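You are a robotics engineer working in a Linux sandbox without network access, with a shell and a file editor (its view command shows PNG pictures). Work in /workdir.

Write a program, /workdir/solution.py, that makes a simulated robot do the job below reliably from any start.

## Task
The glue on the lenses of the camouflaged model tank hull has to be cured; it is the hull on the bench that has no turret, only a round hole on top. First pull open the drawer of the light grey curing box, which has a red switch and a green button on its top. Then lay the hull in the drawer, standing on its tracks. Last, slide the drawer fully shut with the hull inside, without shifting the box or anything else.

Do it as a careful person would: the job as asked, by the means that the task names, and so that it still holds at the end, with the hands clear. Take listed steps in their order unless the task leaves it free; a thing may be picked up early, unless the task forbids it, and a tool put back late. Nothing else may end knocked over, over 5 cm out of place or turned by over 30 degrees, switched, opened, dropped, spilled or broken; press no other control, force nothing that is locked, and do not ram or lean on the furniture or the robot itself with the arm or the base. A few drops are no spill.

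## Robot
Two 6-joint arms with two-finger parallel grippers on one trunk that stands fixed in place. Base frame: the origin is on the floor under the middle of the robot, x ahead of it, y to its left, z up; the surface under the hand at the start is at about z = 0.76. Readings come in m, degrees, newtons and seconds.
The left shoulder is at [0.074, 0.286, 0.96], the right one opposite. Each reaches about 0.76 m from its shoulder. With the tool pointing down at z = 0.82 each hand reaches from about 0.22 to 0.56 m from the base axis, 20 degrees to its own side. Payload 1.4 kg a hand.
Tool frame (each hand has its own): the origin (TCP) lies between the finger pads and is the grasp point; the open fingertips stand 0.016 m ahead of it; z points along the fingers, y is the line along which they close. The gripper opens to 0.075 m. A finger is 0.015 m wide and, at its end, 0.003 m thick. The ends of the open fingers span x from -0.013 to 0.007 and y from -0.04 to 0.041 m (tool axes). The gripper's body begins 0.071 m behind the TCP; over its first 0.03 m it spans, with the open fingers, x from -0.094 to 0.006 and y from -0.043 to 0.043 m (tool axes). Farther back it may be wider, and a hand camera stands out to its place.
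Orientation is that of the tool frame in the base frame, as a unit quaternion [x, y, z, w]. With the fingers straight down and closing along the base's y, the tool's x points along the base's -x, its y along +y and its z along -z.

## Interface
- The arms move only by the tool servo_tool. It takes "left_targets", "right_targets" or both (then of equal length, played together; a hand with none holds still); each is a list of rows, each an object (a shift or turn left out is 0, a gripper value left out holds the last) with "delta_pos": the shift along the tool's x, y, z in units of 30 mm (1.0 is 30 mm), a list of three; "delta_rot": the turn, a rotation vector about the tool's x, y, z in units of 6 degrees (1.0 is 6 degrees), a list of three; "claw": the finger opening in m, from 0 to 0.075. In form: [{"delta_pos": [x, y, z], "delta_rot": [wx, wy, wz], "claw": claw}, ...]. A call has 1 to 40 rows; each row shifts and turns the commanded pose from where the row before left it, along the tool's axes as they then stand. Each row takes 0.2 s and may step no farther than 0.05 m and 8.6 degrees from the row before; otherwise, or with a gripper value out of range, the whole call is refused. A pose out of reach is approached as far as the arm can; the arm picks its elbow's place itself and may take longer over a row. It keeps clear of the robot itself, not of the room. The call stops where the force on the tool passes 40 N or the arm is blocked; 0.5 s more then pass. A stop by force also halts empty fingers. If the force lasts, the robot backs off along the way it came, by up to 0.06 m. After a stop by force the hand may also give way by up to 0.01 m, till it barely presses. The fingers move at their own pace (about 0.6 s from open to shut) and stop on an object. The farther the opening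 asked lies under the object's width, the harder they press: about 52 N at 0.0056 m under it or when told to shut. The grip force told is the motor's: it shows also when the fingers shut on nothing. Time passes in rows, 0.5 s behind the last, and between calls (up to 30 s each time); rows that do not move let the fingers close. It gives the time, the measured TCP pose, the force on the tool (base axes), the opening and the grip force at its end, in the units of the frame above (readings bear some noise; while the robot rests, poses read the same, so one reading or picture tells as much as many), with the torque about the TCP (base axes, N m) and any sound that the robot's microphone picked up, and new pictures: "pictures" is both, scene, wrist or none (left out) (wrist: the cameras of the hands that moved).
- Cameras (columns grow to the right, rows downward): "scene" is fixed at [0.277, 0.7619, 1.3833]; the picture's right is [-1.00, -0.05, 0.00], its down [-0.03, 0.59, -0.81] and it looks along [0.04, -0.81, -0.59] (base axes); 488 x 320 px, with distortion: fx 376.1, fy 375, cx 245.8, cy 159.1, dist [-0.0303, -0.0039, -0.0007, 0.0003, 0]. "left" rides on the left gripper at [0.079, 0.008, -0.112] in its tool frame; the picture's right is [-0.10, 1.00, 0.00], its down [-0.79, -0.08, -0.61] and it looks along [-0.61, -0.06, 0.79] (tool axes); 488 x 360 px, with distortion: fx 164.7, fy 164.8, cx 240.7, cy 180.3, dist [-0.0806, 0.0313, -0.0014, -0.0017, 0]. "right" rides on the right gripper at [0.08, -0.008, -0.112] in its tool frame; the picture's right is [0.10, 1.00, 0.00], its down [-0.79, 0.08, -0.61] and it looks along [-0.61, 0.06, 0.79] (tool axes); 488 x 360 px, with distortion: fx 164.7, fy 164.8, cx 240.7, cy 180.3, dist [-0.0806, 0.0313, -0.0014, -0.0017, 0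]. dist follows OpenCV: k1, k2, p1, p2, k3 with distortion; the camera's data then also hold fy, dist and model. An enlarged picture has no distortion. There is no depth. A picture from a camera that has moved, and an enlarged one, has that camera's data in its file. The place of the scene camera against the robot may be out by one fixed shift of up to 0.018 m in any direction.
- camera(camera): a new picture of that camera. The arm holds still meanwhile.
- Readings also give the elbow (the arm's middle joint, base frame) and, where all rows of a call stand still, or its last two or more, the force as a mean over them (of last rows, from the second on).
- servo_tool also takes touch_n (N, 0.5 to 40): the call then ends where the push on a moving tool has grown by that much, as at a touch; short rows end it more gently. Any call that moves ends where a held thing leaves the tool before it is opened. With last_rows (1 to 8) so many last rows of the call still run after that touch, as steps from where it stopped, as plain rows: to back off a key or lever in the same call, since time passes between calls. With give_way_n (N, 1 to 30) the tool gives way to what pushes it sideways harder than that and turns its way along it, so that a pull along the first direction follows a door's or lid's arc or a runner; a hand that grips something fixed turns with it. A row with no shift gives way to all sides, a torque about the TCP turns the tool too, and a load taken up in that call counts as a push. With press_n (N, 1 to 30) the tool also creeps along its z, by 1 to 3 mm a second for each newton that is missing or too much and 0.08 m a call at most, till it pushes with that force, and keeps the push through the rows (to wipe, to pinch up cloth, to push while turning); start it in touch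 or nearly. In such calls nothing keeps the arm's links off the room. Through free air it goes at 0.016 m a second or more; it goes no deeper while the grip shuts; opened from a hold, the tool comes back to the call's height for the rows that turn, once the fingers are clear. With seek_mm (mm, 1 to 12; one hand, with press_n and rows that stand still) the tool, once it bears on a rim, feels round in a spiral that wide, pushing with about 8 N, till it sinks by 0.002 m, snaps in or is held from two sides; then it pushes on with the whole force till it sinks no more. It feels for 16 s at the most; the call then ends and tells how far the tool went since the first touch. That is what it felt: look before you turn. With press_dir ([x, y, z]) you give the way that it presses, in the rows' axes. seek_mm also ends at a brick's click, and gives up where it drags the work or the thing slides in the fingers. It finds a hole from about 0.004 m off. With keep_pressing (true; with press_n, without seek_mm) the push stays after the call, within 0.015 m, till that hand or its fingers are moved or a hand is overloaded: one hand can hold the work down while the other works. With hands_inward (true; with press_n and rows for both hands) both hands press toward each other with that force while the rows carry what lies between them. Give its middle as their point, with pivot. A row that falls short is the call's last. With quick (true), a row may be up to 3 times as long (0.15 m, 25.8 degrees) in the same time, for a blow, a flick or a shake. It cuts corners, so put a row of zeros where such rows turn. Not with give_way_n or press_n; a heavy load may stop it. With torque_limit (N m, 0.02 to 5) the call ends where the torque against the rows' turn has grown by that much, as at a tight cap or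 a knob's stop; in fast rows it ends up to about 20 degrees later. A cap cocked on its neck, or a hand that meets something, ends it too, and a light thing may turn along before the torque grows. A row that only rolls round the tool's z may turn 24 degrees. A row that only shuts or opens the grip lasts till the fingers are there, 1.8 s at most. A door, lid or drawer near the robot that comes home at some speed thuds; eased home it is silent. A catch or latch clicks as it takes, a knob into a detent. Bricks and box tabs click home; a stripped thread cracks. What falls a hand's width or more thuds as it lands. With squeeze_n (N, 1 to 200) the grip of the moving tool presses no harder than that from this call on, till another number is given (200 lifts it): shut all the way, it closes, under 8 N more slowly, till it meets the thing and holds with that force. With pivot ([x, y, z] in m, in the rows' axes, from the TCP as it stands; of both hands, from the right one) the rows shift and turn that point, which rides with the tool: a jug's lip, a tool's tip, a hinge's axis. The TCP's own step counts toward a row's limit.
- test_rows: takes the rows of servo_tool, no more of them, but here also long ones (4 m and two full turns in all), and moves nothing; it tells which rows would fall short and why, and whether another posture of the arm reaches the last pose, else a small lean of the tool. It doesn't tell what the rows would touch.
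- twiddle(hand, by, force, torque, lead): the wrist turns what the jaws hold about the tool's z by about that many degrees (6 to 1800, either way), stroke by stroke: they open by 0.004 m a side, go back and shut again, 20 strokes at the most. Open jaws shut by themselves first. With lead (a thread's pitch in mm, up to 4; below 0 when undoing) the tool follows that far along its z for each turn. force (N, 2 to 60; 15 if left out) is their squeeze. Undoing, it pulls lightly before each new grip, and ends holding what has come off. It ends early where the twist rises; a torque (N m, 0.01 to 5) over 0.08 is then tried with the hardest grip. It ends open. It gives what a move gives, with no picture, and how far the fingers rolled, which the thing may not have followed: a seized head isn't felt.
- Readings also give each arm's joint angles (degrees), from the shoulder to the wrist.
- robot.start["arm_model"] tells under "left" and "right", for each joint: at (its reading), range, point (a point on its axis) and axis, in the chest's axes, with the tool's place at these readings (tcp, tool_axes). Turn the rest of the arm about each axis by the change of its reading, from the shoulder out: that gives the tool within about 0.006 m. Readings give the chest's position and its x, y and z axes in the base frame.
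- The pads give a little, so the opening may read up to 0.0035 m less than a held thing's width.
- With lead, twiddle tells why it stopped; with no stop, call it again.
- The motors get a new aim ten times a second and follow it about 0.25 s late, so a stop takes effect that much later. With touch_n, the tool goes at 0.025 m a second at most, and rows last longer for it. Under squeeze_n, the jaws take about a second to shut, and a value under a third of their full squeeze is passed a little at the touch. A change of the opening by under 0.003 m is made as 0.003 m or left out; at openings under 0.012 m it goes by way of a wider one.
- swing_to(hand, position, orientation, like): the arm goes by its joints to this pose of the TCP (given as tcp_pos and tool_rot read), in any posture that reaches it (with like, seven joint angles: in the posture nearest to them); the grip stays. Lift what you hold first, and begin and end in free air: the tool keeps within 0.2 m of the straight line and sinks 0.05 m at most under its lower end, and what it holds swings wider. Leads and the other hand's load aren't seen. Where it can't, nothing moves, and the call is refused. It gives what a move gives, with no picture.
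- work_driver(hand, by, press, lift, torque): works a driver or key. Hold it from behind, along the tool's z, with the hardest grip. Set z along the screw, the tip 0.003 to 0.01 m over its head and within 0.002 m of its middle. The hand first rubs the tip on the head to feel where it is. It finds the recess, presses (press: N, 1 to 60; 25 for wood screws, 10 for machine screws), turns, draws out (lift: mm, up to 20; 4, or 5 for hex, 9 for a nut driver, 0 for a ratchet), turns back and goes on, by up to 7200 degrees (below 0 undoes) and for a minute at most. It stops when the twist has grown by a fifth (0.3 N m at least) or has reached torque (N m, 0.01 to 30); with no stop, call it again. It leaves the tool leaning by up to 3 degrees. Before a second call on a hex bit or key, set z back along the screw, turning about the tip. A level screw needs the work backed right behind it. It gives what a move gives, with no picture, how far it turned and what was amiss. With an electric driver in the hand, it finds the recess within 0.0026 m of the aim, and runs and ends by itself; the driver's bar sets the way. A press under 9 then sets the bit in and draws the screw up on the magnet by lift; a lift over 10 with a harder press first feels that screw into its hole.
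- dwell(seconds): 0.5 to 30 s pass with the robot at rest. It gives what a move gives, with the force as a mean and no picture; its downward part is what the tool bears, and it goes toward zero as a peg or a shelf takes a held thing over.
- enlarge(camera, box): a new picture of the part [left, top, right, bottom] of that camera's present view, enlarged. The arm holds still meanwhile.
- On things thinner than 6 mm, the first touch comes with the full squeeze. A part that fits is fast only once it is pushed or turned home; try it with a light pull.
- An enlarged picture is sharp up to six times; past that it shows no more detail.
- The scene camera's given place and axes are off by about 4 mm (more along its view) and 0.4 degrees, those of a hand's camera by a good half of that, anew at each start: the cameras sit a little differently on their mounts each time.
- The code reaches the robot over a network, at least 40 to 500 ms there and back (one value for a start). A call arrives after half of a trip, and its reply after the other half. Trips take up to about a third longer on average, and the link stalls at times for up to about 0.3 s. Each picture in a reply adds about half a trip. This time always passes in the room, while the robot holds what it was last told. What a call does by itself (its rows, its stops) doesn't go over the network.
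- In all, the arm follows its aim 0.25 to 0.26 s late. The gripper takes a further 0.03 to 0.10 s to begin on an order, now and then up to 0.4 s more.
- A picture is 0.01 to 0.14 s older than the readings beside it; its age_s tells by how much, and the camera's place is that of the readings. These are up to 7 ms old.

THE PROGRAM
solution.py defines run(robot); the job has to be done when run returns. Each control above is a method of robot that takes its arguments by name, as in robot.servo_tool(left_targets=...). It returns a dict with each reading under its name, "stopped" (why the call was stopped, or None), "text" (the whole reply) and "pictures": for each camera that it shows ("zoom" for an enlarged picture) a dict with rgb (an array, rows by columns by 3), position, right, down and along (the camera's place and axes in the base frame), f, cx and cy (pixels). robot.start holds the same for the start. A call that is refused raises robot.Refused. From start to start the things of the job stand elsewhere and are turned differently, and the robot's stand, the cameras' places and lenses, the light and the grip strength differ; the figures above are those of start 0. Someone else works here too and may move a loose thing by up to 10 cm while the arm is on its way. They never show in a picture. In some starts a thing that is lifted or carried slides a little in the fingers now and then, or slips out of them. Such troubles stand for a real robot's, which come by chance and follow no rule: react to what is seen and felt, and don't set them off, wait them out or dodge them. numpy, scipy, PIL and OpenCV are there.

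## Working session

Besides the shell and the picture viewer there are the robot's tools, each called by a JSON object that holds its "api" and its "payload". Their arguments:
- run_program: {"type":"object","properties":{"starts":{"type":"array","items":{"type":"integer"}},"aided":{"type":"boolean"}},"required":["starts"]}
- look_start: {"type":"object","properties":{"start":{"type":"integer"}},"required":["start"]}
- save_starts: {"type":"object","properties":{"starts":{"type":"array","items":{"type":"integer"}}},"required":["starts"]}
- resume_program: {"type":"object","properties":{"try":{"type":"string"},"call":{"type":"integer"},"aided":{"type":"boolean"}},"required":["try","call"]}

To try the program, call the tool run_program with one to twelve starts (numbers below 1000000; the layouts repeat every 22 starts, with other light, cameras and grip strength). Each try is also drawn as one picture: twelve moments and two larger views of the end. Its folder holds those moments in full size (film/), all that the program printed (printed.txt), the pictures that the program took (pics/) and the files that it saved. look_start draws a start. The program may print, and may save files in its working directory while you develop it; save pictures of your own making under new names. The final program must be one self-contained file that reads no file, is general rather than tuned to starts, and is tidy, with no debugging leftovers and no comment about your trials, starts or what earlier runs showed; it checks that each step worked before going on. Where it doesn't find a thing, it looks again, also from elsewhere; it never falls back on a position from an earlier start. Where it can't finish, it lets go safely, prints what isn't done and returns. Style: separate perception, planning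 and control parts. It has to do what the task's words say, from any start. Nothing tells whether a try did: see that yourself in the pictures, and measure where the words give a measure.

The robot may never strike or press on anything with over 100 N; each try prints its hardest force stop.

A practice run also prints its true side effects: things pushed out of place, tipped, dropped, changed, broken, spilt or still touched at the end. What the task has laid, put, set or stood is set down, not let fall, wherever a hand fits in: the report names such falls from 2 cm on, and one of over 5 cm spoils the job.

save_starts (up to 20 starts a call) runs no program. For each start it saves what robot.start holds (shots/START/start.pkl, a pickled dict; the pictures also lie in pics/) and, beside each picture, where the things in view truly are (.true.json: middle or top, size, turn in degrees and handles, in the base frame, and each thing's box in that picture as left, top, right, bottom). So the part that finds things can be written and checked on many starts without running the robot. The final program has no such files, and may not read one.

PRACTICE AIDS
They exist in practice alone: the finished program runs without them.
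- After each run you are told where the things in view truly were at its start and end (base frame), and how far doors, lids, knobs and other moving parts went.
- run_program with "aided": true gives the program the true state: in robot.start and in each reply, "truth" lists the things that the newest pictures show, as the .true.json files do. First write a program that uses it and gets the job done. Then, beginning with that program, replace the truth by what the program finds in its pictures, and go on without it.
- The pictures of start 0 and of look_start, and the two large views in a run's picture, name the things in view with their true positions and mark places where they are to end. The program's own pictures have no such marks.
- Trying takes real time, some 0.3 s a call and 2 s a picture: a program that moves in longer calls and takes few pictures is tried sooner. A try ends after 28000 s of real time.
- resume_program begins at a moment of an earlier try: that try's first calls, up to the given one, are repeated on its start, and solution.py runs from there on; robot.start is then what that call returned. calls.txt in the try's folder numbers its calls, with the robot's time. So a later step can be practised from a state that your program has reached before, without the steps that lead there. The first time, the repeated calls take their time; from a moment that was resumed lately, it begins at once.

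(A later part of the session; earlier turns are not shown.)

```bash
cd /workdir && cat src/d_control.py; cat src/z_debug.py; cat dev/build.sh
```

```text
# ---------------------------------------------------------------------------------------------
# Control
# ---------------------------------------------------------------------------------------------

class Interrupted(Exception):
    """A step went amiss; it may be tried again."""


class Unfinished(Exception):
    """The job cannot go on."""


class Hand:
    """One arm with its gripper and camera.

    The joints are soft, so every move is reckoned from the measured pose.  They also read a
    little askew, so each hand keeps its own tilt and its own idea of where the box is.
    """

    def __init__(self, robot, side):
        self.robot, self.side = robot, side
        self.arm = Arm(robot.start, side)
        self._targets = f"{side}_targets"
        self.box = None
        self.failed_grasps = []
        self._skew = np.eye(3)
        self._note(robot.start)

    def _note(self, reply):
        self.position = np.array(reply[f"{self.side}_tcp_pos"])
        self.gap = reply[f"{self.side}_finger_gap"]
        self.clicked = "click" in reply["text"]
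        self._reading = Rotation.from_quat(reply[f"{self.side}_tool_rot"]).as_matrix()

    def _tilt_at(self, position):
        facing = turn_z(self.arm.bearing(position))
        return facing @ self._skew @ facing.T

    @property
    def tilt(self):
        return self._tilt_at(self.position)

    @property
    def attitude(self):
        return self.tilt @ self._reading

    @property
    def heading(self):
        return attitude_angles(self.attitude)[0]

    @property
    def holds_hull(self):
        return abs(self.gap - HULL_WIDTH) < 0.006

    def reaches(self, positions, tools):
        return self.arm.reaches(positions, [self._tilt_at(position).T @ tool
                                            for position, tool in zip(positions, tools)])

    def first_in_reach(self, grasps):
        """The first of some grasps that the arm can come down to from above; else None."""
        lift = (CARRY_LIFT + 0.01) * UP
        for first in range(0, len(grasps), 50):
            batch = grasps[first:first + 50]
            positions, tools = np.array([g.position for g in batch]), [g.tool for g in batch]
            for grasp in compress(batch, self.reaches(positions + lift, tools)):
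                down = {"delta_pos": (-grasp.tool.T @ (lift + 0.012 * UP) / 0.03).tolist()}
                rows = self._rows(grasp.position + lift, grasp.tool, pace=0.1) + [down]
                if "fall short" not in self.robot.test_rows(**{self._targets: rows})["text"]:
                    return grasp
        return None

    def look(self):
        return View(self.robot.camera(camera=self.side)["pictures"][self.side], self)

    def sight_box(self, view, guess, spread=NEARLY_SURE):
        """Learn the box's place and this hand's tilt from a view; False if the box isn't there."""
        fit = fit_box(view, guess, spread)
        if fit is not None:
            self.box, tilt = fit
            facing = turn_z(self.arm.bearing(self.position))
            self._skew = facing.T @ tilt @ facing @ self._skew
        return fit is not None

    def _rows(self, position, tool, pace):
        angles = attitude_angles(self._reading)
        turn = 0 * angles if tool is None else attitude_angles(self._tilt_at(position).T @ tool) - angles
        shift = position - self.position
        count = int(max(np.linalg.norm(shift) / pace, np.linalg.norm(turn) / 7)) + 1
        tools = [attitude(*(angles + turn * step / count)) for step in range(count + 1)]
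        return [{"delta_pos": (before.T @ shift / count / 0.03).tolist(),
                 "delta_rot": (Rotation.from_matrix(before.T @ after).as_rotvec(degrees=True) / 6).tolist()}
                for before, after in zip(tools, tools[1:])]

    def _play(self, rows, **options):
        for first in range(0, len(rows), 40):
            reply = self.robot.servo_tool(**{self._targets: rows[first:first + 40]}, **options)
            self._note(reply)
            if reply["stopped"]:
                raise Interrupted(f"the {self.side} hand stopped: {reply['stopped']}")

    def move(self, position, tool=None, pace=0.03, slack=0.035):
        """Go straight to a pose, pace metres a row; it is an error to end over slack from it."""
        self._play(self._rows(position, tool, pace))
        if np.linalg.norm(position - self.position) > slack:
            raise Interrupted(f"the {self.side} hand fell short of its aim")

    def shift(self, offset, pace=0.008):
        """Shift by an offset; gives how far the hand got along it."""
        before = self.position
        self.move(before + offset, pace=pace, slack=np.inf)
        return (self.position - before) @ offset / np.linalg.norm(offset)

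    def settle(self, position, tool, pace=0.015):
        """Go to a pose and take out the joints' lag, but do not push on against a thing."""
        miss = np.inf
        for _ in range(4):
            self.move(position, tool, pace)
            before, miss = miss, np.linalg.norm(position - self.position)
            if miss < 0.0025:
                return
            if miss > max(0.012, 0.7 * before):
                raise Interrupted(f"something is in the {self.side} hand's way")

    def rise(self):
        for _ in range(3):
            if self.position[2] < CRUISE_Z - 0.015:
                self.shift((CRUISE_Z - self.position[2]) * UP, pace=0.015)

    def fly(self, position, tool):
        """Go to a pose by way of a height that clears the box."""
        self.rise()
        self.move(position, tool)

    def grip(self, opening, **options):
        if abs(self.gap - opening) > 0.002:
            self._play([{"claw": opening}], **options)

    def wait(self):
        self._note(self.robot.dwell(seconds=1.0))

    def touch_down(self, position, tool=None):
        """Lower the hand till it is borne, at about this position, and ease off; gives the height."""
        aim = position - 0.008 * UP
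        self.move(aim, tool, pace=0.005, slack=np.inf)
        pressed = self.position[2] - aim[2]
        for _ in range(6):
            sunk = self.shift(-0.005 * UP)
            pressed += 0.005 - sunk
            if sunk < 0.002:
                height = self.position[2]
                self.shift(pressed * UP)
                return height
        raise Interrupted(f"nothing bore the {self.side} hand")


class Job:
    """The steps of the job, each checked and tried again if it failed."""

    TRIES = 3
    HULL_MOVES = 9
    PULL = DRAWER_STROKE - 0.008
    OPEN_ENOUGH = 0.13
    SHUT_WITHIN = 0.003
    HANDLE_OPENING = 0.028

    def __init__(self, robot):
        self.robot = robot
        self.left, self.right = Hand(robot, "left"), Hand(robot, "right")
        self.carrier = None
        self.spots = None       # for each tilt, where the left hand can set the hull down

    # Making way, and finding things

    def rest(self, hand):
        position, tool = rest_pose(hand.arm)
        if np.linalg.norm(position - hand.position) > 0.03:
            hand.fly(position, tool)

    def make_way_for(self, hand):
        self.rest(self.left if hand is self.right else self.right)

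    def view_from(self, hand, pose):
        self.make_way_for(hand)
        hand.fly(*pose)
        hand.grip(FINGERS_OPEN)
        return hand.look()

    def views(self, hands):
        """Pictures of the bench, from the fixed camera and then from the hands."""
        yield View(self.robot.camera(camera="scene")["pictures"]["scene"])
        for hand in hands:
            for position, tool in search_poses(hand.arm):
                if hand.reaches([position], [tool])[0]:
                    yield self.view_from(hand, (position, tool))

    def study_box(self, hand, guess, spread):
        """Look the box over with one hand's camera; False if it is not near the guess."""
        for position, tool in box_look_poses(hand.arm, guess):
            if hand.reaches([position], [tool])[0]:
                view = self.view_from(hand, (position, tool))
                seen = replace(find_box(view) or guess, travel=guess.travel)
                if hand.sight_box(view, seen, spread):
                    return True
        return False

    def locate_box(self):
        hand = self.right
        for guess in chain([hand.box], map(find_box, self.views((self.right, self.left)))):
            if guess is not None and self.study_box(hand, guess, ALL_UNSURE):
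                if abs(hand.box.travel - guess.travel) > 0.05:
                    self.study_box(hand, hand.box, ALL_UNSURE)
                return hand.box
        raise Unfinished("the curing box was not found")

    @staticmethod
    def see_hull(hand, view, near):
        """The hull in a hand's view, on the bench or in the tray."""
        hull = find_hull(view, np.append(near[:2], ground_height(hand.box, near) + HULL_HEIGHT), 0.16)
        if hull is not None and over_tray(hand.box, hull.top) != over_tray(hand.box, near):
            deck = np.append(hull.top[:2], ground_height(hand.box, hull.top) + HULL_HEIGHT)
            hull = find_hull(view, deck, 0.04)
        return hull

    def study_hull(self, hand, near):
        """The hull as a hand sees it from above a point; None if it is not there."""
        if hand is self.left and self.spots is None:
            self.study_staging_area()
        for slant, distance in ((30, 0.25), (40, 0.3), (52, 0.36)):
            position, tool = look_pose(near, hand.arm.bearing(near), slant, distance)
            if hand.reaches([position], [tool])[0]:
                hull = self.see_hull(hand, self.view_from(hand, (position, tool)), near)
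                if hull is not None:
                    return hull
        return None

    def locate_hull(self, expected):
        """The hand that can take the hull, and the hull as that hand sees it."""
        bench = np.array([0.5, 0.0, BENCH_Z + HULL_HEIGHT])
        searched = (find_hull(view, bench, 0.7) for view in self.views((self.left, self.right)))
        for guess in filter(None, chain([expected], searched)):
            tool = attitude(self.right.arm.bearing(guess.top) + 60)
            near_right = self.right.reaches([guess.top], [tool])[0]
            for hand in (self.right, self.left) if near_right else (self.left,):
                hull = self.study_hull(hand, guess.top)
                if hull is None:
                    break
                if self.grasp_for(hand, hull) or stands_in_tray(hand.box, hull):
                    return hand, hull
        raise Unfinished("the hull was not found upright and within reach")

    def study_staging_area(self):
        hand = self.left
        if not self.study_box(hand, self.right.box, POSE_UNSURE):
            hand.box = self.right.box
        middle = staging_area(hand.arm, hand.box)
        view = self.view_from(hand, look_pose(middle, hand.arm.bearing(middle), 34, 0.3))
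        room, bearing = FreeRoom(view, middle), hand.arm.bearing(middle)
        spots = {tilt: choose_spot(hand.reaches, hand.box, room, bearing, tilt)
                 for tilt in STAGING_TILTS}
        self.spots = {tilt: spot for tilt, spot in spots.items() if spot is not None}

    # The drawer

    def handle_attitude(self):
        return attitude(self.right.box.heading + 90, 0, HANDLE_LEAN)

    def take_handle(self):
        hand = self.right
        hand.fly(hand.box.handle + 0.02 * hand.box.outward + 0.1 * UP, self.handle_attitude())
        hand.grip(self.HANDLE_OPENING)
        for _ in range(self.TRIES):
            expected = hand.box.handle
            hand.settle(expected + 0.01 * hand.box.outward + 0.05 * UP, self.handle_attitude())
            if not hand.sight_box(hand.look(), hand.box):
                raise Interrupted("the drawer is not where it was seen")
            if np.linalg.norm(hand.box.handle - expected) < 0.012:
                break
        hand.move(hand.box.handle + 0.025 * UP, self.handle_attitude(), pace=0.008)
        hand.settle(hand.box.handle, self.handle_attitude(), pace=0.008)
        hand.grip(0.0, squeeze_n=8)
        if not 0.004 < hand.gap < 0.014:
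            raise Interrupted("the fingers missed the handle")
        # Loosely caged, the bar can neither be twisted nor tip the box.
        hand.grip(0.014)

    def pull_drawer(self):
        hand, box = self.right, self.right.box
        start = hand.position
        for _ in range(6):
            missing = self.PULL - hand.box.travel
            if missing < 0.003:
                break
            stroke = min(missing, 0.05)
            lag = stroke - hand.shift(stroke * box.outward)
            hand.box = replace(box, travel=box.travel + (hand.position - start) @ box.outward)
            if lag > 0.028:
                raise Interrupted("the drawer does not follow")
        hand.shift(-0.006 * box.outward)

    def leave_handle(self):
        hand = self.right
        hand.grip(self.HANDLE_OPENING)
        if hand.position[2] < CRUISE_Z - 0.015:
            hand.shift(0.015 * hand.box.outward + (CRUISE_Z - hand.position[2]) * UP, pace=0.015)

    def open_drawer(self):
        tries = self.TRIES
        while self.locate_box().travel < self.OPEN_ENOUGH:
            if tries == 0:
                raise Unfinished("the drawer did not come out far enough")
            tries -= 1
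            try:
                self.take_handle()
                self.pull_drawer()
            except Interrupted as trouble:
                print(f"Opening the drawer: {trouble}.")
            self.leave_handle()

    def push_drawer(self):
        """Push the handle home with the shut fingers, and stop as soon as anything resists."""
        hand, box, tool = self.right, self.right.box, self.handle_attitude()
        inward = -box.outward
        home = box.place(HANDLE) + 0.012 * box.outward - 0.003 * UP
        start = home + (box.travel + 0.018) * box.outward
        hand.fly(np.append(start[:2], CRUISE_Z + 0.01), tool)
        hand.grip(0.0, squeeze_n=8)
        hand.settle(start, tool)
        lag = 0.0
        try:
            while not hand.clicked:
                left_to_go = (home - hand.position) @ inward
                if left_to_go < -0.015 or lag > 0.022:
                    raise Interrupted("its catch was not heard")
                stroke = np.clip(left_to_go - 0.012, 0.004, 0.025)
                before = hand.position
                hand.move(home - (left_to_go - stroke) * inward, tool, pace=stroke / 4)
                lag = max(0.0, lag + stroke - (hand.position - before) @ inward)
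            hand.shift(0.003 * inward)
        finally:
            hand.shift((lag + 0.02) * box.outward)

    def shut_drawer(self):
        for _ in range(self.TRIES):
            try:
                self.push_drawer()
            except Interrupted as trouble:
                print(f"Shutting the drawer: {trouble}.")
            if self.locate_box().travel < self.SHUT_WITHIN:
                return
        raise Unfinished("the drawer did not go fully home")

    # The hull

    def grasp_for(self, hand, hull):
        if hand is self.right:
            heading, tilts = hand.box.heading + TAKING_HEADING, {0: 0.0}
        else:
            heading = hand.arm.bearing(hull.top)
            tilts = {tilt: spot.merit + 0.0001 * tilt for tilt, spot in self.spots.items()}
        return hand.first_in_reach(rank_grasps(hand.box, hull, heading, tilts, hand.failed_grasps))

    def hover_over(self, hand, hull):
        """Bring the open fingers just above the hull, following it if it has been moved."""
        for _ in range(self.TRIES):
            grasp = self.grasp_for(hand, hull)
            if grasp is None:
                break
            hand.move(grasp.position + (CARRY_LIFT + 0.01) * UP, grasp.tool)
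            hand.grip(grasp.opening)
            hand.failed_grasps.append(grasp.style)      # till it has proved good
            hand.settle(grasp.position + 0.035 * UP, grasp.tool)
            before, hull = hull, self.see_hull(hand, hand.look(), hull.top)
            if hull is None:
                hand.failed_grasps.pop()
                break
            shift, turn = hull.top - before.top, nearest_heading(hull.axis - before.axis, 0)
            if np.linalg.norm(shift) < 0.012 and abs(turn) < 10:
                return replace(grasp, position=grasp.position + shift, tool=turn_z(turn) @ grasp.tool)
            hand.failed_grasps.pop()
            hand.shift(0.04 * UP, pace=0.015)
        raise Interrupted("the hull is not where it was seen")

    def pick(self, hand, hull):
        """Take the hull and lift it; gives the grasp."""
        grasp = self.hover_over(hand, hull)
        hand.settle(grasp.position + 0.026 * UP, grasp.tool, pace=0.008)
        height = hand.touch_down(grasp.position, grasp.tool)
        if height > grasp.position[2] + 0.007 + 0.004 * len(hand.failed_grasps):
            raise Interrupted("the fingers met something on their way down")
        hull = self.see_hull(hand, hand.look(), hand.position)
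        if hull is None or abs((hull.top - hand.position) @ direction(hand.heading + 90)) > 0.013:
            raise Interrupted("the hull is not between the fingers")
        self.carrier = hand
        hand.grip(0.0, squeeze_n=25)
        if not hand.holds_hull:
            raise Interrupted("the fingers did not take the hull squarely")
        hand.failed_grasps.clear()
        self.carry(hand, np.append(hand.position[:2], height + CARRY_LIFT), grasp.tool, pace=0.012)
        return grasp

    @staticmethod
    def carry(hand, position, tool, pace=0.02):
        hand.move(position, tool, pace)
        if not hand.holds_hull:
            raise Interrupted("the hull slipped")

    @staticmethod
    def held_offset(hand, view):
        """The hull's middle from the TCP, in the hand's level axes."""
        hull = find_hull(view, hand.position, 0.05)
        along = 0.0 if hull is None else (hull.top - hand.position) @ direction(hand.heading)
        return np.array([along, 0.0, 0.0])

    def set_down(self, hand, position, tool, opening):
        hand.settle(position + 0.025 * UP, tool, pace=0.01)
        if hand.touch_down(position, tool) > position[2] + 0.02:
            hand.shift(0.03 * UP)
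            raise Interrupted("the hull met something on its way down")
        self.release(hand, opening)

    def release(self, hand, opening):
        hand.grip(opening)
        self.carrier = None
        hand.rise()

    def stage(self, hull):
        """With the left hand, set the hull down where the right hand reaches it."""
        hand = self.left
        tilt = self.pick(hand, hull).tilt
        spot = self.spots[tilt]
        tool = attitude(spot.heading, tilt)
        position = spot.position - turn_z(spot.heading) @ self.held_offset(hand, hand.look())
        if hand.position[1] > position[1] + 0.15:
            lane = np.array([position[0], hand.position[1] - 0.04, position[2] + CARRY_LIFT])
            self.carry(hand, lane, attitude(hand.arm.bearing(lane), tilt))
        self.carry(hand, position + CARRY_LIFT * UP, tool)
        self.set_down(hand, position, tool, FINGERS_OPEN)

    def lay_in_tray(self, hull):
        """With the right hand, stand the hull across the tray; True if it is then seen there."""
        hand = self.right
        self.pick(hand, hull)
        offset = self.held_offset(hand, hand.look())
        for pose in route_to_tray(hand.arm, hand.reaches, hand.box, hand.position, hand.heading, offset):
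            self.carry(hand, *pose)
        view = hand.look()
        offset = self.held_offset(hand, view)
        view.hide(hand.position + cuboid((-0.07, 0.07), (-0.03, 0.03), (0, 0.02)) @ hand.attitude.T)
        hand.sight_box(view, hand.box)
        heading = hand.box.heading + 90
        position = tray_middle(hand.box) + grip_height(0, DOWNWARD) * UP - turn_z(heading) @ offset
        self.set_down(hand, position, attitude(heading), 0.068)
        view = hand.look()
        hand.sight_box(view, hand.box)
        hull = self.see_hull(hand, view, hand.position)
        return hull is not None and stands_in_tray(hand.box, hull)

    def let_go(self):
        """Set down whatever is still held, on what lies below it."""
        hand = self.carrier
        if hand is None:
            return
        hand.wait()     # fingers that have lost their hold take a moment to shut
        if hand.gap > 0.01:
            ground = ground_height(hand.box, hand.position)
            hand.touch_down(np.append(hand.position[:2], grip_height(ground, hand.attitude) + 0.008))
        self.release(hand, min(hand.gap + 0.018, FINGERS_OPEN))

    def load_hull(self):
        expected = None
        for _ in range(self.HULL_MOVES):
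            hand, hull = self.locate_hull(expected)
            try:
                if hand is self.left:
                    self.stage(hull)
                elif self.grasp_for(hand, hull) is None or self.lay_in_tray(hull):
                    return
            except Interrupted as trouble:
                print(f"Moving the hull: {trouble}.")
                self.let_go()
            below = self.right.box.place(hand.box.local(hand.position))
            expected = Hull(np.append(below[:2], BENCH_Z + HULL_HEIGHT), hand.heading)
            self.open_drawer()
        raise Unfinished("the hull did not get into the drawer")

    def stand_clear(self):
        self.let_go()
        self.rest(self.left)
        self.rest(self.right)


def run(robot):
    job = Job(robot)
    steps = [("open the drawer", job.open_drawer), ("lay the hull in it", job.load_hull),
             ("shut the drawer", job.shut_drawer)]
    try:
        while steps:
            steps[0][1]()
            steps.pop(0)
        print("Done: the hull stands in the shut drawer.")
    except (Interrupted, Unfinished, robot.Refused) as trouble:
        print(f"Not done: {', '.join(name for name, _ in steps)} ({trouble}).")
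    try:
        job.stand_clear()
    except (Interrupted, robot.Refused) as trouble:
        print(f"The hands could not be drawn back ({trouble}).")


# ---- development only ----
import pickle, sys, time as _time
np.set_printoptions(precision=1, suppress=True, linewidth=200)
_LOG = open('log.txt', 'w')
def _log(*a): print(*a, file=_LOG, flush=True)
def _where():
    f = sys._getframe(2); names = []
    while f and len(names) < 4:
        if f.f_code.co_name not in ('wrapped', '_play', '<genexpr>'): names.append(f.f_code.co_name)
        f = f.f_back
    return '<'.join(names)
_state = {'n': 0, 't': 0}
_note0 = Hand._note
def _note(self, r):
    _note0(self, r); self._r = r; _state['t'] = r['time']
Hand._note = _note
_move0 = Hand.move
def wrapped(self, position, tool=None, *a, **k):
    try: return _move0(self, position, tool, *a, **k)
    finally:
        r = self._r
        _log(f"{r['time']:6.1f} {self.side[0]} {self.position*1000} err {(self.position-position)*1000} att {attitude_angles(self.attitude)} F {np.array(r[self.side+'_ft_force'])} gap {self.gap*1000:.1f} {_where()} {r['stopped'] or ''}",
             [x for x in r['text'].splitlines() if not x.startswith(('left_', 'right_', 'chest', 'time', 'left joints', 'right joints'))] or '')
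Hand.move = wrapped
_grip0 = Hand.grip
def _grip(self, o, **k):
    g = self.gap
    try: _grip0(self, o, **k)
    finally:
        if g != self.gap: _log(f"   grip {o} -> {self.gap*1000:.1f} {self._r[self.side+'_finger_force']} {self.position*1000}")
Hand.grip = _grip
_view0 = View.__init__
def _view(self, picture, hand=None):
    _view0(self, picture, hand); _state['n'] += 1; self.n = _state['n']
    pickle.dump((picture, hand and dict(position=hand.position, attitude=hand.attitude, tilt=hand.tilt, gap=hand.gap), hand and hand.box and vars(hand.box)), open(f"v{self.n:02d}.pkl", 'wb'))
View.__init__ = _view
def _wrap(name, show):
    f = globals()[name]
    def wrapped(*a, **k):
        r = f(*a, **k); _log('   ', name, show(r, *a, **k)); return r
    globals()[name] = wrapped
_b = lambda b: b and f"{b.origin*1000} head {b.heading:.1f} travel {b.travel*1000:.1f}"
_wrap('find_box', lambda r, v: f"v{v.n} {_b(r)}")
_wrap('fit_box', lambda r, v, g, s: f"v{v.n} {r and _b(r[0])} tilt {np.degrees(fit_box.last[0][3:5])} score {fit_box.last[1]:.0f} panel {fit_box.last[2]:.2f}")
_wrap('find_hull', lambda r, v, m, h: f"v{v.n} {r and (r.top*1000, round(r.axis))} " + ' '.join(f"{x[1]:.1f}/{'-' if x[3] is None else '%.2f' % x[3]}" for x in find_hull.log))
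_wrap('choose_spot', lambda r, *a: r and f"tilt {a[4]} {r.position*1000} {r.heading:.0f} merit {r.merit*1000:.1f} middle {a[2].middle*1000}")
_first0 = Hand.first_in_reach
def _first(self, grasps):
    g = _first0(self, grasps); _log('    grasp', g and (g.style, g.tilt, g.opening, [x is g for x in grasps].index(True)), 'of', len(grasps)); return g
Hand.first_in_reach = _first
#!/bin/bash
cd /workdir
if [ "$1" = final ]; then cat src/[a-d]_*.py | grep -v "fit_box.last\|hole_middle.last\|find_hull.log" > solution.py; else cat src/[a-d]_*.py src/z_debug.py > solution.py; fi
python -m py_compile solution.py && wc -l solution.py
```

```bash
cd /workdir && ls; ls -d */ | head -50; ls runs 2>/dev/null | tail -20; cat dev/lg.py; cat dev/lib.py
```

```text
__pycache__
dev
pics
runs
shots
solution.py
src
start0
__pycache__/
dev/
pics/
runs/
shots/
src/
start0/
011_start115
011_start116
012_start114
012_start117
012_start118
012_start119
012_start120
012_start121
013_start118
013_start121
013_start122
013_start123
013_start124
013_start125
014_start123
015_start123
015_start126
015_start127
015_start128
015_start129
import sys,re
d,a,b=sys.argv[1],float(sys.argv[2]),float(sys.argv[3])
t=0
for l in open(f'/workdir/runs/{d}/log.txt'):
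    m=re.match(r'\s*(\d+\.\d) [lr] ',l)
    if m: t=float(m.group(1))
    if a<=t<=b:
        l=re.sub(r'(-?\d+)\.\d*(?=[ \]])',r'\1',l[7:]) if m else l.replace('array','')
        l=re.sub(r' +',' ',l).replace('[ ','[').replace('<load_hull','').replace('<run','').replace('the commanded pose is now the measured one','')
        print((f'{t:.0f} ' if m else '')+l.rstrip()[:230])
import pickle,glob,sys
from types import SimpleNamespace as NS
exec(''.join(open(f'/workdir/src/{n}.py').read() for n in('a_head','b_perception','c_planning')))
np.set_printoptions(precision=1,suppress=True,linewidth=160)
def load(d,n):
    p,h,b=pickle.load(open(f'{d}/v{n:02d}.pkl','rb'));v=View(p,h and NS(**h));v.rgb=p['rgb'];v.box=b and Box(**b);v.hand=h;return v
def grid(ims,cols,out='/workdir/dev/v.png'):
    H=max(i.shape[0] for i in ims);W=max(i.shape[1] for i in ims)
    ims=[np.pad(i,((0,H-i.shape[0]),(0,W-i.shape[1]),(0,0))) for i in ims]
    while len(ims)%cols: ims.append(ims[0]*0)
    cv2.imwrite(out,np.vstack([np.hstack(ims[r:r+cols]) for r in range(0,len(ims),cols)]))
def tag(im,t): im=np.ascontiguousarray(im);cv2.putText(im,t,(4,14),0,.45,(0,255,255));return im
if __name__=='__main__':
    ims=[]
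    for a in sys.argv[2:]:
        d,ns=a.split(':')
        for n in ns.split(','): ims.append(tag(load('/workdir/runs/'+d,int(n)).rgb[...,::-1],f'{d} v{n}'))
    grid(ims,int(sys.argv[1]))
```

```bash
cd /workdir && python dev/lg.py 015_start126 60 260 | grep -v "shift<\|settle<" | cut -c1-220
```

```text
 find_hull v9 (([336. , 357.4, 781. ]), 2) 2.4/0.70
66 l [342 359 782] err [6 1 12] att [1 27 -0 ] F [-8 -1 19] gap 74 touch_down<pick<stage
 find_hull v10 (([339.7, 357.6, 781. ]), 2) 2.4/0.60
 grip 0.0 -> 49.3 25.4 [342.4 359.5 783.6]
73 l [338 357 847] err [-4 -1 -4] att [2 24 -0] F [-2 -1 -3] gap 49 carry<pick<stage
 find_hull v11 (([331.2, 354.2, 847.1]), 4) 2.2/0.82
75 l [300 320 851] err [4 2 3] att [4 26 -0] F [3 2 0] gap 49 carry<stage
80 l [297 -81 843] err [1 -1 -4] att [-115 25 0] F [-4 5 -0] gap 49 carry<stage
85 l [296 -81 783] err [-0 -1 13] att [-116 26 -0] F [-1 2 9 ] gap 49 touch_down<set_down<stage
 grip 0.075 -> 74.9 0.2 [299.7 -84.5 784.5]
96 l [335 348 981] err [-0 -0 1] att [9 15 -1] F [-1 -1 -1] gap 74 fly<rest<make_way_for<view_from
98 r [319 -225 1042] err [-2 -0 -4] att [-4 34 -0] F [1 -0 0 ] gap 74 fly<view_from<study_box<locate_box
 find_box v12 [617.5 -247.8 760.5] head -4.1 travel 0.0
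 fit_box v12 [620.5 -248.3 762. ] head -4.6 travel 152.3 tilt [0.1 -0.5] score 100 panel 0.97
102 r [324 -80 919] err [4 -0 4] att [39 18 -0] F [-4 -4 -2] gap 74 fly<view_from<study_hull<locate_hull
 find_hull v13 (([308.1, -62.9, 781. ]), 54) 1.5/0.61
 grasp ((0, 0, 0), 0, 0.075, 0) of 100
 grasp ((0, 0, 0), 0, 0.075, 0) of 100
 grasp ((0, 0, 0), 0, 0.075, 0) of 100
106 r [311 -62 857 ] err [3 0 1 ] att [54 0 0] F [-2 -3 0] gap 74 hover_over<pick<lay_in_tray
 find_hull v14 (([303.4, -64.1, 781. ]), 56) 1.4/0.77
112 r [303 -65 777] err [0 -1 9] att [55 0 -0] F [-1 -0 7] gap 74 touch_down<pick<lay_in_tray
 find_hull v15 (([302.6, -63.5, 781. ]), 57) 1.6/0.78
 grip 0.0 -> 49.3 25.5 [302.7 -65.7 777.8]
119 r [298 -69 819] err [-3 -3 -27] att [56 -1 0] F [-2 -2 1] gap 26 carry<pick<lay_in_tray stopped in row 5 (right hand): the held thing left the tool;  ['stopped in row 5 (right hand): the held thing left the tool; ']
 grip 0.018 -> 17.8 0.0 [298.7 -69.3 819.7]
127 r [323 -223 1050 ] err [-0 1 2] att [-4 35 0] F [1 1 -0] gap 17 fly<view_from<study_box<locate_box
 grip 0.075 -> 74.5 0.1 [323.8 -224.2 1051.3]
 find_box v16 [620.3 -249.1 760.5] head -5.2 travel 0.0
 fit_box v16 [623.3 -250.1 762.3] head -4.9 travel 153.3 tilt [-0. -0.5] score 97 panel 0.97
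133 r [286 -86 915] err [-0 -4 0] att [43 17 -0] F [-2 -2 -1] gap 74 fly<view_from<study_hull<locate_hull
 find_hull v17 None 1.2/0.47
135 r [251 -116 950] err [4 3 1] att [44 28 -0 ] F [3 2 1] gap 74 fly<view_from<study_hull<locate_hull
 find_hull v18 (([305.2, -67.5, 781. ]), 52) 1.7/0.52
 grasp ((0, 0, 0), 0, 0.075, 0) of 100
 grasp ((0, 0, 0), 0, 0.075, 0) of 100
 grasp ((0, 0, 0), 0, 0.075, 0) of 100
139 r [305 -67 858] err [-0 -0 2] att [52 0 0] F [-4 -6 -0] gap 74 hover_over<pick<lay_in_tray
 find_hull v19 (([297. , -68.7, 781. ]), 54) 1.4/0.74
148 r [299 -65 778] err [2 3 10] att [54 1 -0] F [-1 -0 3] gap 74 touch_down<pick<lay_in_tray
 find_hull v20 (([295.9, -65.2, 781. ]), 55) 1.6/0.73
 grip 0.0 -> 49.7 22.9 [296.4 -68.3 780.8]
155 r [295 -70 843] err [-0 -1 -4] att [54 -0 0] F [3 2 -3] gap 49 carry<pick<lay_in_tray
 find_hull v21 (([295. , -69.4, 843.5]), 50) 1.5/0.71
156 r [298 -48 844] err [1 3 6] att [54 1 -0] F [-4 -5 -0] gap 49 carry<lay_in_tray
159 r [457 -63 829] err [-2 2 0] att [85 0 -0] F [-6 -4 -1] gap 49 carry<lay_in_tray
162 r [446 -235 818] err [1 -0 -5] att [85 -0 1] F [6 1 -1] gap 49 carry<lay_in_tray
 find_hull v22 (([445.2, -236.5, 818.1]), 86) 1.4/0.88
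 fit_box v22 None tilt [-0.1 0.1] score 40 panel 0.40
166 r [448 -233 793] err [3 0 11] att [85 0 -1] F [3 0 1] gap 49 touch_down<set_down<lay_in_tray
 grip 0.068 -> 68.3 0.1 [441.9 -233.4 792.5]
 fit_box v23 [603.5 -241.6 759.6] head -3.5 travel 148.1 tilt [0.3 0.1] score 95 panel 0.78
 find_hull v23 (([448.3, -238.2, 792.6]), 85) 1.3/0.90
175 r [297 -219 905] err [3 2 5] att [86 0 -12] F [4 0 1 ] gap 68 fly<push_drawer<shut_drawer
 grip 0.0 -> 0.0 19.1 [296.7 -220.4 906.1]
184 r [317 -226 800] err [-2 -1 -2 ] att [86 -0 -11] F [-4 -1 -0] gap 0 push_drawer<shut_drawer<<module>
186 r [335 -227 800] err [-7 -1 -1] att [86 -0 -10] F [-4 -0 0 ] gap 0 push_drawer<shut_drawer<<module>
188 r [360 -226 803] err [-0 0 0] att [86 -0 -11] F [-3 -1 -0] gap 0 push_drawer<shut_drawer<<module>
190 r [387 -227 803] err [2 1 1] att [86 0 -12] F [-3 -1 1 ] gap 0 push_drawer<shut_drawer<<module>
192 r [412 -227 803] err [-0 2 0] att [86 0 -12] F [-5 -0 0] gap 0 push_drawer<shut_drawer<<module>
193 r [438 -229 803] err [1 2 0] att [86 0 -12] F [-6 0 0] gap 0 push_drawer<shut_drawer<<module>
195 r [448 -233 803] err [0 -1 1] att [86 0 -12] F [-4 0 -0] gap 0 push_drawer<shut_drawer<<module>
197 r [452 -233 802] err [-0 -0 -0] att [86 -0 -11] F [-5 -0 1] gap 0 push_drawer<shut_drawer<<module>
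199 r [457 -232 802] err [0 -0 0] att [86 -0 -11] F [-4 0 0] gap 0 push_drawer<shut_drawer<<module> ['heard: click']
207 r [315 -224 1050] err [3 -0 6] att [-3 36 0] F [3 0 3] gap 0 fly<view_from<study_box<locate_box
 grip 0.075 -> 74.9 0.0 [314.2 -223.9 1050. ]
 find_box v24 [623.6 -248. 760.5] head -5.6 travel 0.0
 fit_box v24 [617.4 -250.1 771.5] head -4.7 travel 3.3 tilt [-1. -0.9] score 92 panel 1.00
213 r [446 -233 991] err [-8 3 -1] att [-4 30 -0] F [-5 0 -2 ] gap 74 fly<view_from<study_box<locate_box
 find_box v25 [617.7 -242.2 760.5] head -3.0 travel 0.0
 fit_box v25 [607.4 -241.7 763.7] head -4.9 travel 0.1 tilt [0.9 1.5] score 130 panel 0.97
218 r [344 -351 978] err [9 -3 -1] att [-9 15 -0] F [1 0 -0] gap 74 fly<rest<stand_clear
```

```bash
cd /workdir && python dev/lg.py 015_start128 55 250 | grep -v "shift<\|settle<" | cut -c1-200; cat runs/015_start128/printed.txt
```

```text
59 l [508 370 916] err [-0 -1 1] att [8 18 0] F [-9 -2 -1] gap 75 fly<view_from<study_hull<locate_hull
 find_hull v8 (([534.2, 397.6, 781. ]), 133) 1.7/0.85
 grasp ((0, 0, 0), 26, 0.075, 0) of 300
 grasp ((0, 0, 0), 26, 0.075, 0) of 300
63 l [534 400 859] err [0 3 1] att [-46 25 0] F [-6 -3 0] gap 75 hover_over<pick<stage
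 find_hull v9 (([541.9, 453.7, 781. ]), 121) 2.2/0.80
 grasp ((0, 0, 0), 26, 0.075, 0) of 300
68 l [544 453 870] err [2 -0 12] att [-60 26 1] F [-9 -4 -1 ] gap 75 hover_over<pick<stage
 find_hull v10 (([539. , 456.1, 781. ]), 122) 2.5/0.79
78 l [544 457 786] err [5 1 16] att [-58 26 2 ] F [3 2 0] gap 75 touch_down<pick<stage
 find_hull v11 (([538.2, 456.5, 781. ]), 122) 2.3/0.78
 grip 0.0 -> 49.5 21.8 [541.7 458.9 785. ]
88 l [537 455 832 ] err [-4 -3 -15] att [-57 25 -1] F [-5 -2 -2] gap 49 carry<pick<stage
 find_hull v12 (([532.3, 462. , 832. ]), 126) 2.1/0.72
92 l [366 419 853] err [1 4 5] att [20 26 -0] F [4 3 -1] gap 49 carry<stage
97 l [371 -46 852] err [5 2 4] att [-106 25 1] F [-4 3 -0] gap 49 carry<stage
104 l [368 -53 793] err [3 -4 23] att [-106 27 0] F [-0 1 10] gap 49 touch_down<set_down<stage
 grip 0.075 -> 75.0 0.1 [368. -52.8 794.7]
115 l [336 349 984] err [1 0 4] att [9 16 -1] F [-4 0 -2] gap 75 fly<rest<make_way_for<view_from
117 r [368 -181 1039] err [-1 -3 0] att [-2 34 0] F [-2 -3 -4 ] gap 75 fly<view_from<study_box<locate_box
 find_box v13 [650.8 -188.8 760.5] head -2.0 travel 0.0
 fit_box v13 [657.3 -189.5 756.8] head -2.1 travel 142.6 tilt [-0.3 0. ] score 139 panel 0.95
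122 r [359 -51 920] err [1 -1 4] att [39 18 -0] F [-4 -4 -1] gap 75 fly<view_from<study_hull<locate_hull
 find_hull v14 (([365.6, -47.7, 781. ]), 72) 1.7/0.74
 grasp ((0, 0.016, 0), 0, 0.075, 0) of 84
 grasp ((0, 0.016, 0), 0, 0.075, 0) of 84
 grasp ((0, 0.016, 0), 0, 0.075, 0) of 84
126 r [373 -30 854] err [2 2 -1] att [72 0 0] F [-1 -1 -0] gap 75 hover_over<pick<lay_in_tray
 find_hull v15 (([361.2, -52.8, 781. ]), 73) 1.5/0.82
135 r [371 -31 782] err [4 6 14] att [73 1 -0] F [-1 -1 1] gap 75 touch_down<pick<lay_in_tray
 find_hull v16 (([361.9, -50.2, 781. ]), 72) 1.6/0.82
 grip 0.0 -> 49.5 22.1 [366.8 -36. 780.7]
144 r [366 -38 844] err [-0 -2 -2] att [73 -0 0] F [-4 -4 -2] gap 49 carry<pick<lay_in_tray
 find_hull v17 (([361.4, -51.8, 844.8]), 71) 1.6/0.77 0.8/-
146 r [375 6 841] err [3 2 8] att [73 1 -0] F [-7 -7 -0] gap 49 carry<lay_in_tray
148 r [486 3 820] err [-3 2 -2] att [88 4 -6] F [10 8 -0] gap 33 carry<lay_in_tray stopped in row 6 (right hand): the held thing left the tool;  ['stopped in row 6 (right hand): the held thing left th
 grip 0.018 -> 18.0 0.0 [487.8 3.4 823. ]
161 r [370 -179 1042 ] err [0 0 3] att [-2 36 1] F [0 -0 -0] gap 18 fly<view_from<study_box<locate_box
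 grip 0.075 -> 75.0 0.1 [369.8 -180.6 1041.9]
 find_box v18 [650.4 -191.2 760.5] head -2.1 travel 0.0
 fit_box v18 [657.9 -191.5 756.7] head -2.2 travel 142.5 tilt [-0.1 0. ] score 138 panel 0.97
167 r [334 -349 983] err [-1 -0 3] att [-10 16 -0] F [-3 2 -1] gap 75 fly<rest<make_way_for<view_from
170 l [475 12 918] err [1 1 3] att [-34 18 0] F [-9 6 -2] gap 75 fly<view_from<study_hull<locate_hull
 find_hull v19 (([468.6, 10.4, 781. ]), 120) 1.6/0.84
 grasp ((0, 0, 0), 26, 0.075, 0) of 284
 grasp ((0, 0, 0), 26, 0.075, 0) of 284
173 l [467 10 848] err [-1 0 -9 ] att [-60 24 -0] F [4 -3 0] gap 75 hover_over<pick<stage
 find_hull v20 (([469.8, 6.2, 781. ]), 120) 2.2/0.87
182 l [474 3 782] err [4 -2 12] att [-59 27 0] F [-3 2 5] gap 75 touch_down<pick<stage
 find_hull v21 (([469.1, 1.6, 781. ]), 120) 2.2/0.87
 grip 0.0 -> 49.8 21.0 [474.7 3.1 783.8]
190 l [467 8 833] err [-7 5 -18] att [-59 23 -1] F [-5 4 -2] gap 49 carry<pick<stage
 find_hull v22 (([463.6, 9.8, 833.6]), 124) 1.8/0.83
192 l [372 -45 850] err [5 -1 2] att [-106 25 0] F [1 -1 -2] gap 49 carry<stage
198 l [369 -48 783 ] err [2 -4 13] att [-106 26 1 ] F [1 -1 7] gap 49 touch_down<set_down<stage
 grip 0.075 -> 74.5 0.1 [369.5 -49. 783.5]
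208 l [335 346 982] err [0 -2 2] att [9 15 -0] F [-0 -0 -0] gap 74 fly<rest<make_way_for<view_from
210 r [367 -180 1035] err [-2 -0 -2] att [-2 33 0] F [-3 -2 -3] gap 75 fly<view_from<study_box<locate_box
 find_box v23 [649.7 -189.2 760.5] head -1.6 travel 0.0
 fit_box v23 [656.3 -189.3 757. ] head -2.0 travel 142.2 tilt [0.1 0.1] score 142 panel 0.97
215 r [363 -49 916] err [3 -2 1] att [39 18 -0] F [-1 -1 -1] gap 75 fly<view_from<study_hull<locate_hull
 find_hull v24 (([371. , -29.9, 781. ]), 72) 1.8/0.74
 grasp ((0, 0, 0), 0, 0.075, 0) of 92
 grasp ((0, 0, 0), 0, 0.075, 0) of 92
 grasp ((0, 0, 0), 0, 0.075, 0) of 92
219 r [370 -28 858] err [-0 1 2] att [72 0 0] F [-4 -5 -0] gap 75 hover_over<pick<lay_in_tray
 find_hull v25 (([367.7, -34.7, 781. ]), 74) 1.6/0.83
225 r [369 -33 777 ] err [2 1 9 ] att [74 0 -0] F [-2 -0 4] gap 75 touch_down<pick<lay_in_tray
 find_hull v26 (([368.8, -33.8, 781. ]), 73) 1.7/0.82
 grip 0.0 -> 49.5 22.6 [370. -34. 777.4]
232 r [366 -38 834] err [-3 -4 -11] att [74 -1 0] F [-0 -0 -3] gap 49 carry<pick<lay_in_tray
 find_hull v27 (([366.3, -37.9, 834.8]), 72) 1.6/0.74
234 r [372 -9 843] err [4 0 10] att [73 1 -0] F [-8 -7 -1] gap 49 carry<lay_in_tray
236 r [485 -11 823] err [-3 2 0] att [88 3 -4] F [-10 -8 -0] gap 49 carry<lay_in_tray
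238 r [483 -184 808] err [-0 -0 -9] att [88 -0 1] F [6 2 -0] gap 49 carry<lay_in_tray
 find_hull v28 (([482.7, -182.5, 808.7]), 88) 1.5/0.85
 fit_box v28 [648.2 -196. 760. ] head -3.1 travel 139.3 tilt [0.2 0. ] score 53 panel 0.69
242 r [481 -185 790] err [4 3 10] att [87 0 -1] F [-0 0 1] gap 49 touch_down<set_down<lay_in_tray
 grip 0.068 -> 68.5 0.1 [479.7 -186.9 788.7]
 fit_box v29 [649. -198.4 760.3] head -3.2 travel 138.2 tilt [0.2 -0.2] score 118 panel 0.95
 find_hull v29 (([481.3, -191.2, 793.3]), 87) 1.5/0.90
Moving the hull: the right hand stopped: stopped in row 6 (right hand): the held thing left the tool; the commanded pose is now the measured one.
Done: the hull stands in the shut drawer.
```

```bash
cd /workdir && cat runs/015_start123/printed.txt; python dev/lg.py 015_start123 50 160 | grep -v "settle<" | cut -c1-200 | head -90
```

```text
Moving the hull: the fingers met something on their way down.
Done: the hull stands in the shut drawer.
52 l [318 -1 1061] err [-1 4 1] att [-49 42 0] F [-3 5 -2] gap 75 fly<view_from<study_box<study_staging_area
 find_box v6 [616.8 -209.1 760.5] head 2.2 travel 0.0
 fit_box v6 [598.8 -187.4 763.7] head -0.5 travel 144.3 tilt [1.9 0.7] score 81 panel 0.88
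56 l [284 13 941] err [3 -5 7] att [-52 23 -0] F [0 1 2] gap 75 fly<view_from<study_staging_area<study_hull
 choose_spot tilt 26 [306.4 -29.9 777.9] -112 merit 18.2 middle [313.4 -22.9 760. ]
 choose_spot tilt 13 [306.4 -29.9 777.4] -112 merit 18.1 middle [313.4 -22.9 760. ]
 choose_spot tilt 0 [306.4 -22.9 776. ] -112 merit 16.5 middle [313.4 -22.9 760. ]
61 l [291 360 907] err [-4 -1 -7] att [14 17 0] F [-0 -2 0] gap 75 fly<view_from<study_hull<locate_hull
 find_hull v8 (([306. , 383.3, 781. ]), 166) 1.8/0.66
 grasp ((0, 0, 0), 26, 0.075, 0) of 300
 grasp ((0, 0, 0), 26, 0.075, 0) of 300
65 l [311 382 864] err [5 -0 6] att [-14 26 0] F [-1 -2 -0] gap 75 hover_over<pick<stage
 find_hull v9 (([306.3, 384.5, 781. ]), 164) 2.4/0.65
70 l [304 384 800] err [-1 -0 30] att [-15 25 -0] F [0 -1 1] gap 75 touch_down<pick<stage ["left hand out of reach, approached as far as the arm can: row 2 (row 2: the arm would meet the robot's body;
71 l [304 384 800] err [-0 -0 4] att [-15 25 -0] F [-0 -2 1] gap 75 shift<touch_down<pick<stage ["left hand out of reach, approached as far as the arm can: row 1 (row 1: the arm would meet the robot's
73 l [302 382 830] err [-2 -1 -5] att [-15 25 -0] F [2 0 -3] gap 75 shift<touch_down<pick<stage
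75 l [301 383 891 ] err [-1 0 1 ] att [-15 25 -0] F [1 -0 -2] gap 75 shift<rise<fly<rest
77 l [337 350 983] err [1 1 3] att [9 15 -0] F [-5 0 -3] gap 75 fly<rest<make_way_for<view_from
79 r [317 -185 1042 ] err [-1 -2 -1] att [-0 34 0] F [-2 -3 -5] gap 75 fly<view_from<study_box<locate_box
 find_box v10 [605.7 -188.2 760.5] head -0.7 travel 0.0
 fit_box v10 [609.3 -188.6 759.2] head -1.0 travel 145.2 tilt [-0.1 -0. ] score 114 panel 0.97
83 r [335 -348 981] err [-0 0 1] att [-10 15 -0] F [-2 -0 -1] gap 75 fly<rest<make_way_for<view_from
85 l [306 377 915] err [1 -2 0] att [17 17 0] F [3 -0 2 ] gap 75 fly<view_from<study_hull<locate_hull
 find_hull v11 (([306.9, 384.2, 781. ]), 164) 1.7/0.65
 grasp ((0, 0.016, 0), 26, 0.075, 2) of 300
 grasp ((0, 0.016, 0), 26, 0.075, 2) of 300
89 l [321 380 859] err [-0 1 1] att [-15 26 0] F [2 0 1 ] gap 75 hover_over<pick<stage
 find_hull v12 (([311.3, 382.3, 781. ]), 164) 2.3/0.69
96 l [327 377 778 ] err [1 -0 8] att [-15 26 -0] F [-4 -3 15] gap 74 touch_down<pick<stage
97 l [328 377 777] err [0 -0 4] att [-15 26 -0] F [-8 -3 23 ] gap 74 shift<touch_down<pick<stage
98 l [328 377 778] err [-0 0 -11] att [-15 26 -0] F [-1 -0 4] gap 74 shift<touch_down<pick<stage
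 find_hull v13 (([310.4, 382.1, 781. ]), 164) 2.2/0.62
 grip 0.0 -> 49.5 23.9 [329.7 379. 778.4]
103 l [321 376 839] err [-8 -2 -8] att [-15 24 -1] F [0 -1 -3] gap 49 carry<pick<stage
 find_hull v14 (([316.1, 376.6, 839.2]), 165) 2.0/0.81
106 l [307 338 851] err [3 1 3] att [8 26 -0] F [4 2 -1] gap 49 carry<stage
110 l [307 -31 848] err [3 3 1 ] att [-111 25 0] F [0 0 -0] gap 49 carry<stage
116 l [304 -38 782] err [-0 -4 12] att [-111 26 0] F [-0 0 6 ] gap 49 touch_down<set_down<stage
117 l [304 -39 781] err [-0 -0 4] att [-111 26 0] F [0 3 9] gap 49 shift<touch_down<set_down<stage
118 l [304 -38 782] err [0 0 -15] att [-111 26 0] F [-0 0 0] gap 49 shift<touch_down<set_down<stage
 grip 0.075 -> 75.0 0.1 [305.2 -39. 783.1]
122 l [303 -34 881 ] err [-2 4 -9 ] att [-111 26 -1] F [-2 2 -2] gap 75 shift<rise<release<set_down
127 l [335 345 981] err [0 -3 1] att [9 15 -0] F [-2 -2 -2] gap 75 fly<rest<make_way_for<view_from
129 r [317 -183 1039] err [-1 0 -2] att [-0 34 0] F [1 -0 0] gap 75 fly<view_from<study_box<locate_box
 find_box v15 [607.6 -189.1 760.5] head -1.5 travel 0.0
 fit_box v15 [610. -189.4 759.4] head -1.1 travel 146.0 tilt [-0.1 0. ] score 115 panel 0.97
134 r [308 -46 918] err [3 -2 2] att [45 18 -0] F [-3 -2 -0] gap 75 fly<view_from<study_hull<locate_hull
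 find_hull v16 (([313.2, -22.3, 781. ]), 63) 1.7/0.69
 grasp ((0, 0, 0), 0, 0.075, 0) of 98
 grasp ((0, 0, 0), 0, 0.075, 0) of 98
 grasp ((0, 0, 0), 0, 0.075, 0) of 98
138 r [314 -19 860] err [1 2 4] att [63 0 0] F [-5 -8 -1 ] gap 75 hover_over<pick<lay_in_tray
 find_hull v17 (([313.9, -20.5, 781. ]), 68) 1.6/0.84
145 r [314 -20 778] err [0 0 10] att [68 0 -0] F [-0 0 7] gap 75 touch_down<pick<lay_in_tray
146 r [314 -20 778] err [0 0 4] att [68 0 -0] F [-0 -0 8] gap 75 shift<touch_down<pick<lay_in_tray
147 r [314 -20 779] err [0 -0 -14] att [68 0 -0] F [2 2 1] gap 75 shift<touch_down<pick<lay_in_tray
 find_hull v18 (([312.4, -20.2, 781. ]), 69) 1.7/0.82
 grip 0.0 -> 49.5 24.4 [314. -19.9 779.5]
153 r [311 -23 834] err [-2 -3 -14] att [68 -1 0] F [0 -0 -3] gap 49 carry<pick<lay_in_tray
 find_hull v19 (([311.2, -23.1, 834.7]), 66) 1.5/0.74
154 r [312 -13 836] err [0 0 1] att [68 0 -0] F [1 1 -2] gap 49 carry<lay_in_tray
157 r [439 -14 836] err [1 2 11] att [88 1 -0] F [-10 -9 -1] gap 49 carry<lay_in_tray
160 r [433 -187 813] err [-1 -0 -6] att [89 -0 0] F [2 1 -1 ] gap 49 carry<lay_in_tray
 find_hull v20 (([432.8, -186. , 813.6]), 89) 1.5/0.88
 fit_box v20 [601.7 -183.8 764.3] head 0.1 travel 144.8 tilt [0.1 0.1] score 46 panel 0.59
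```

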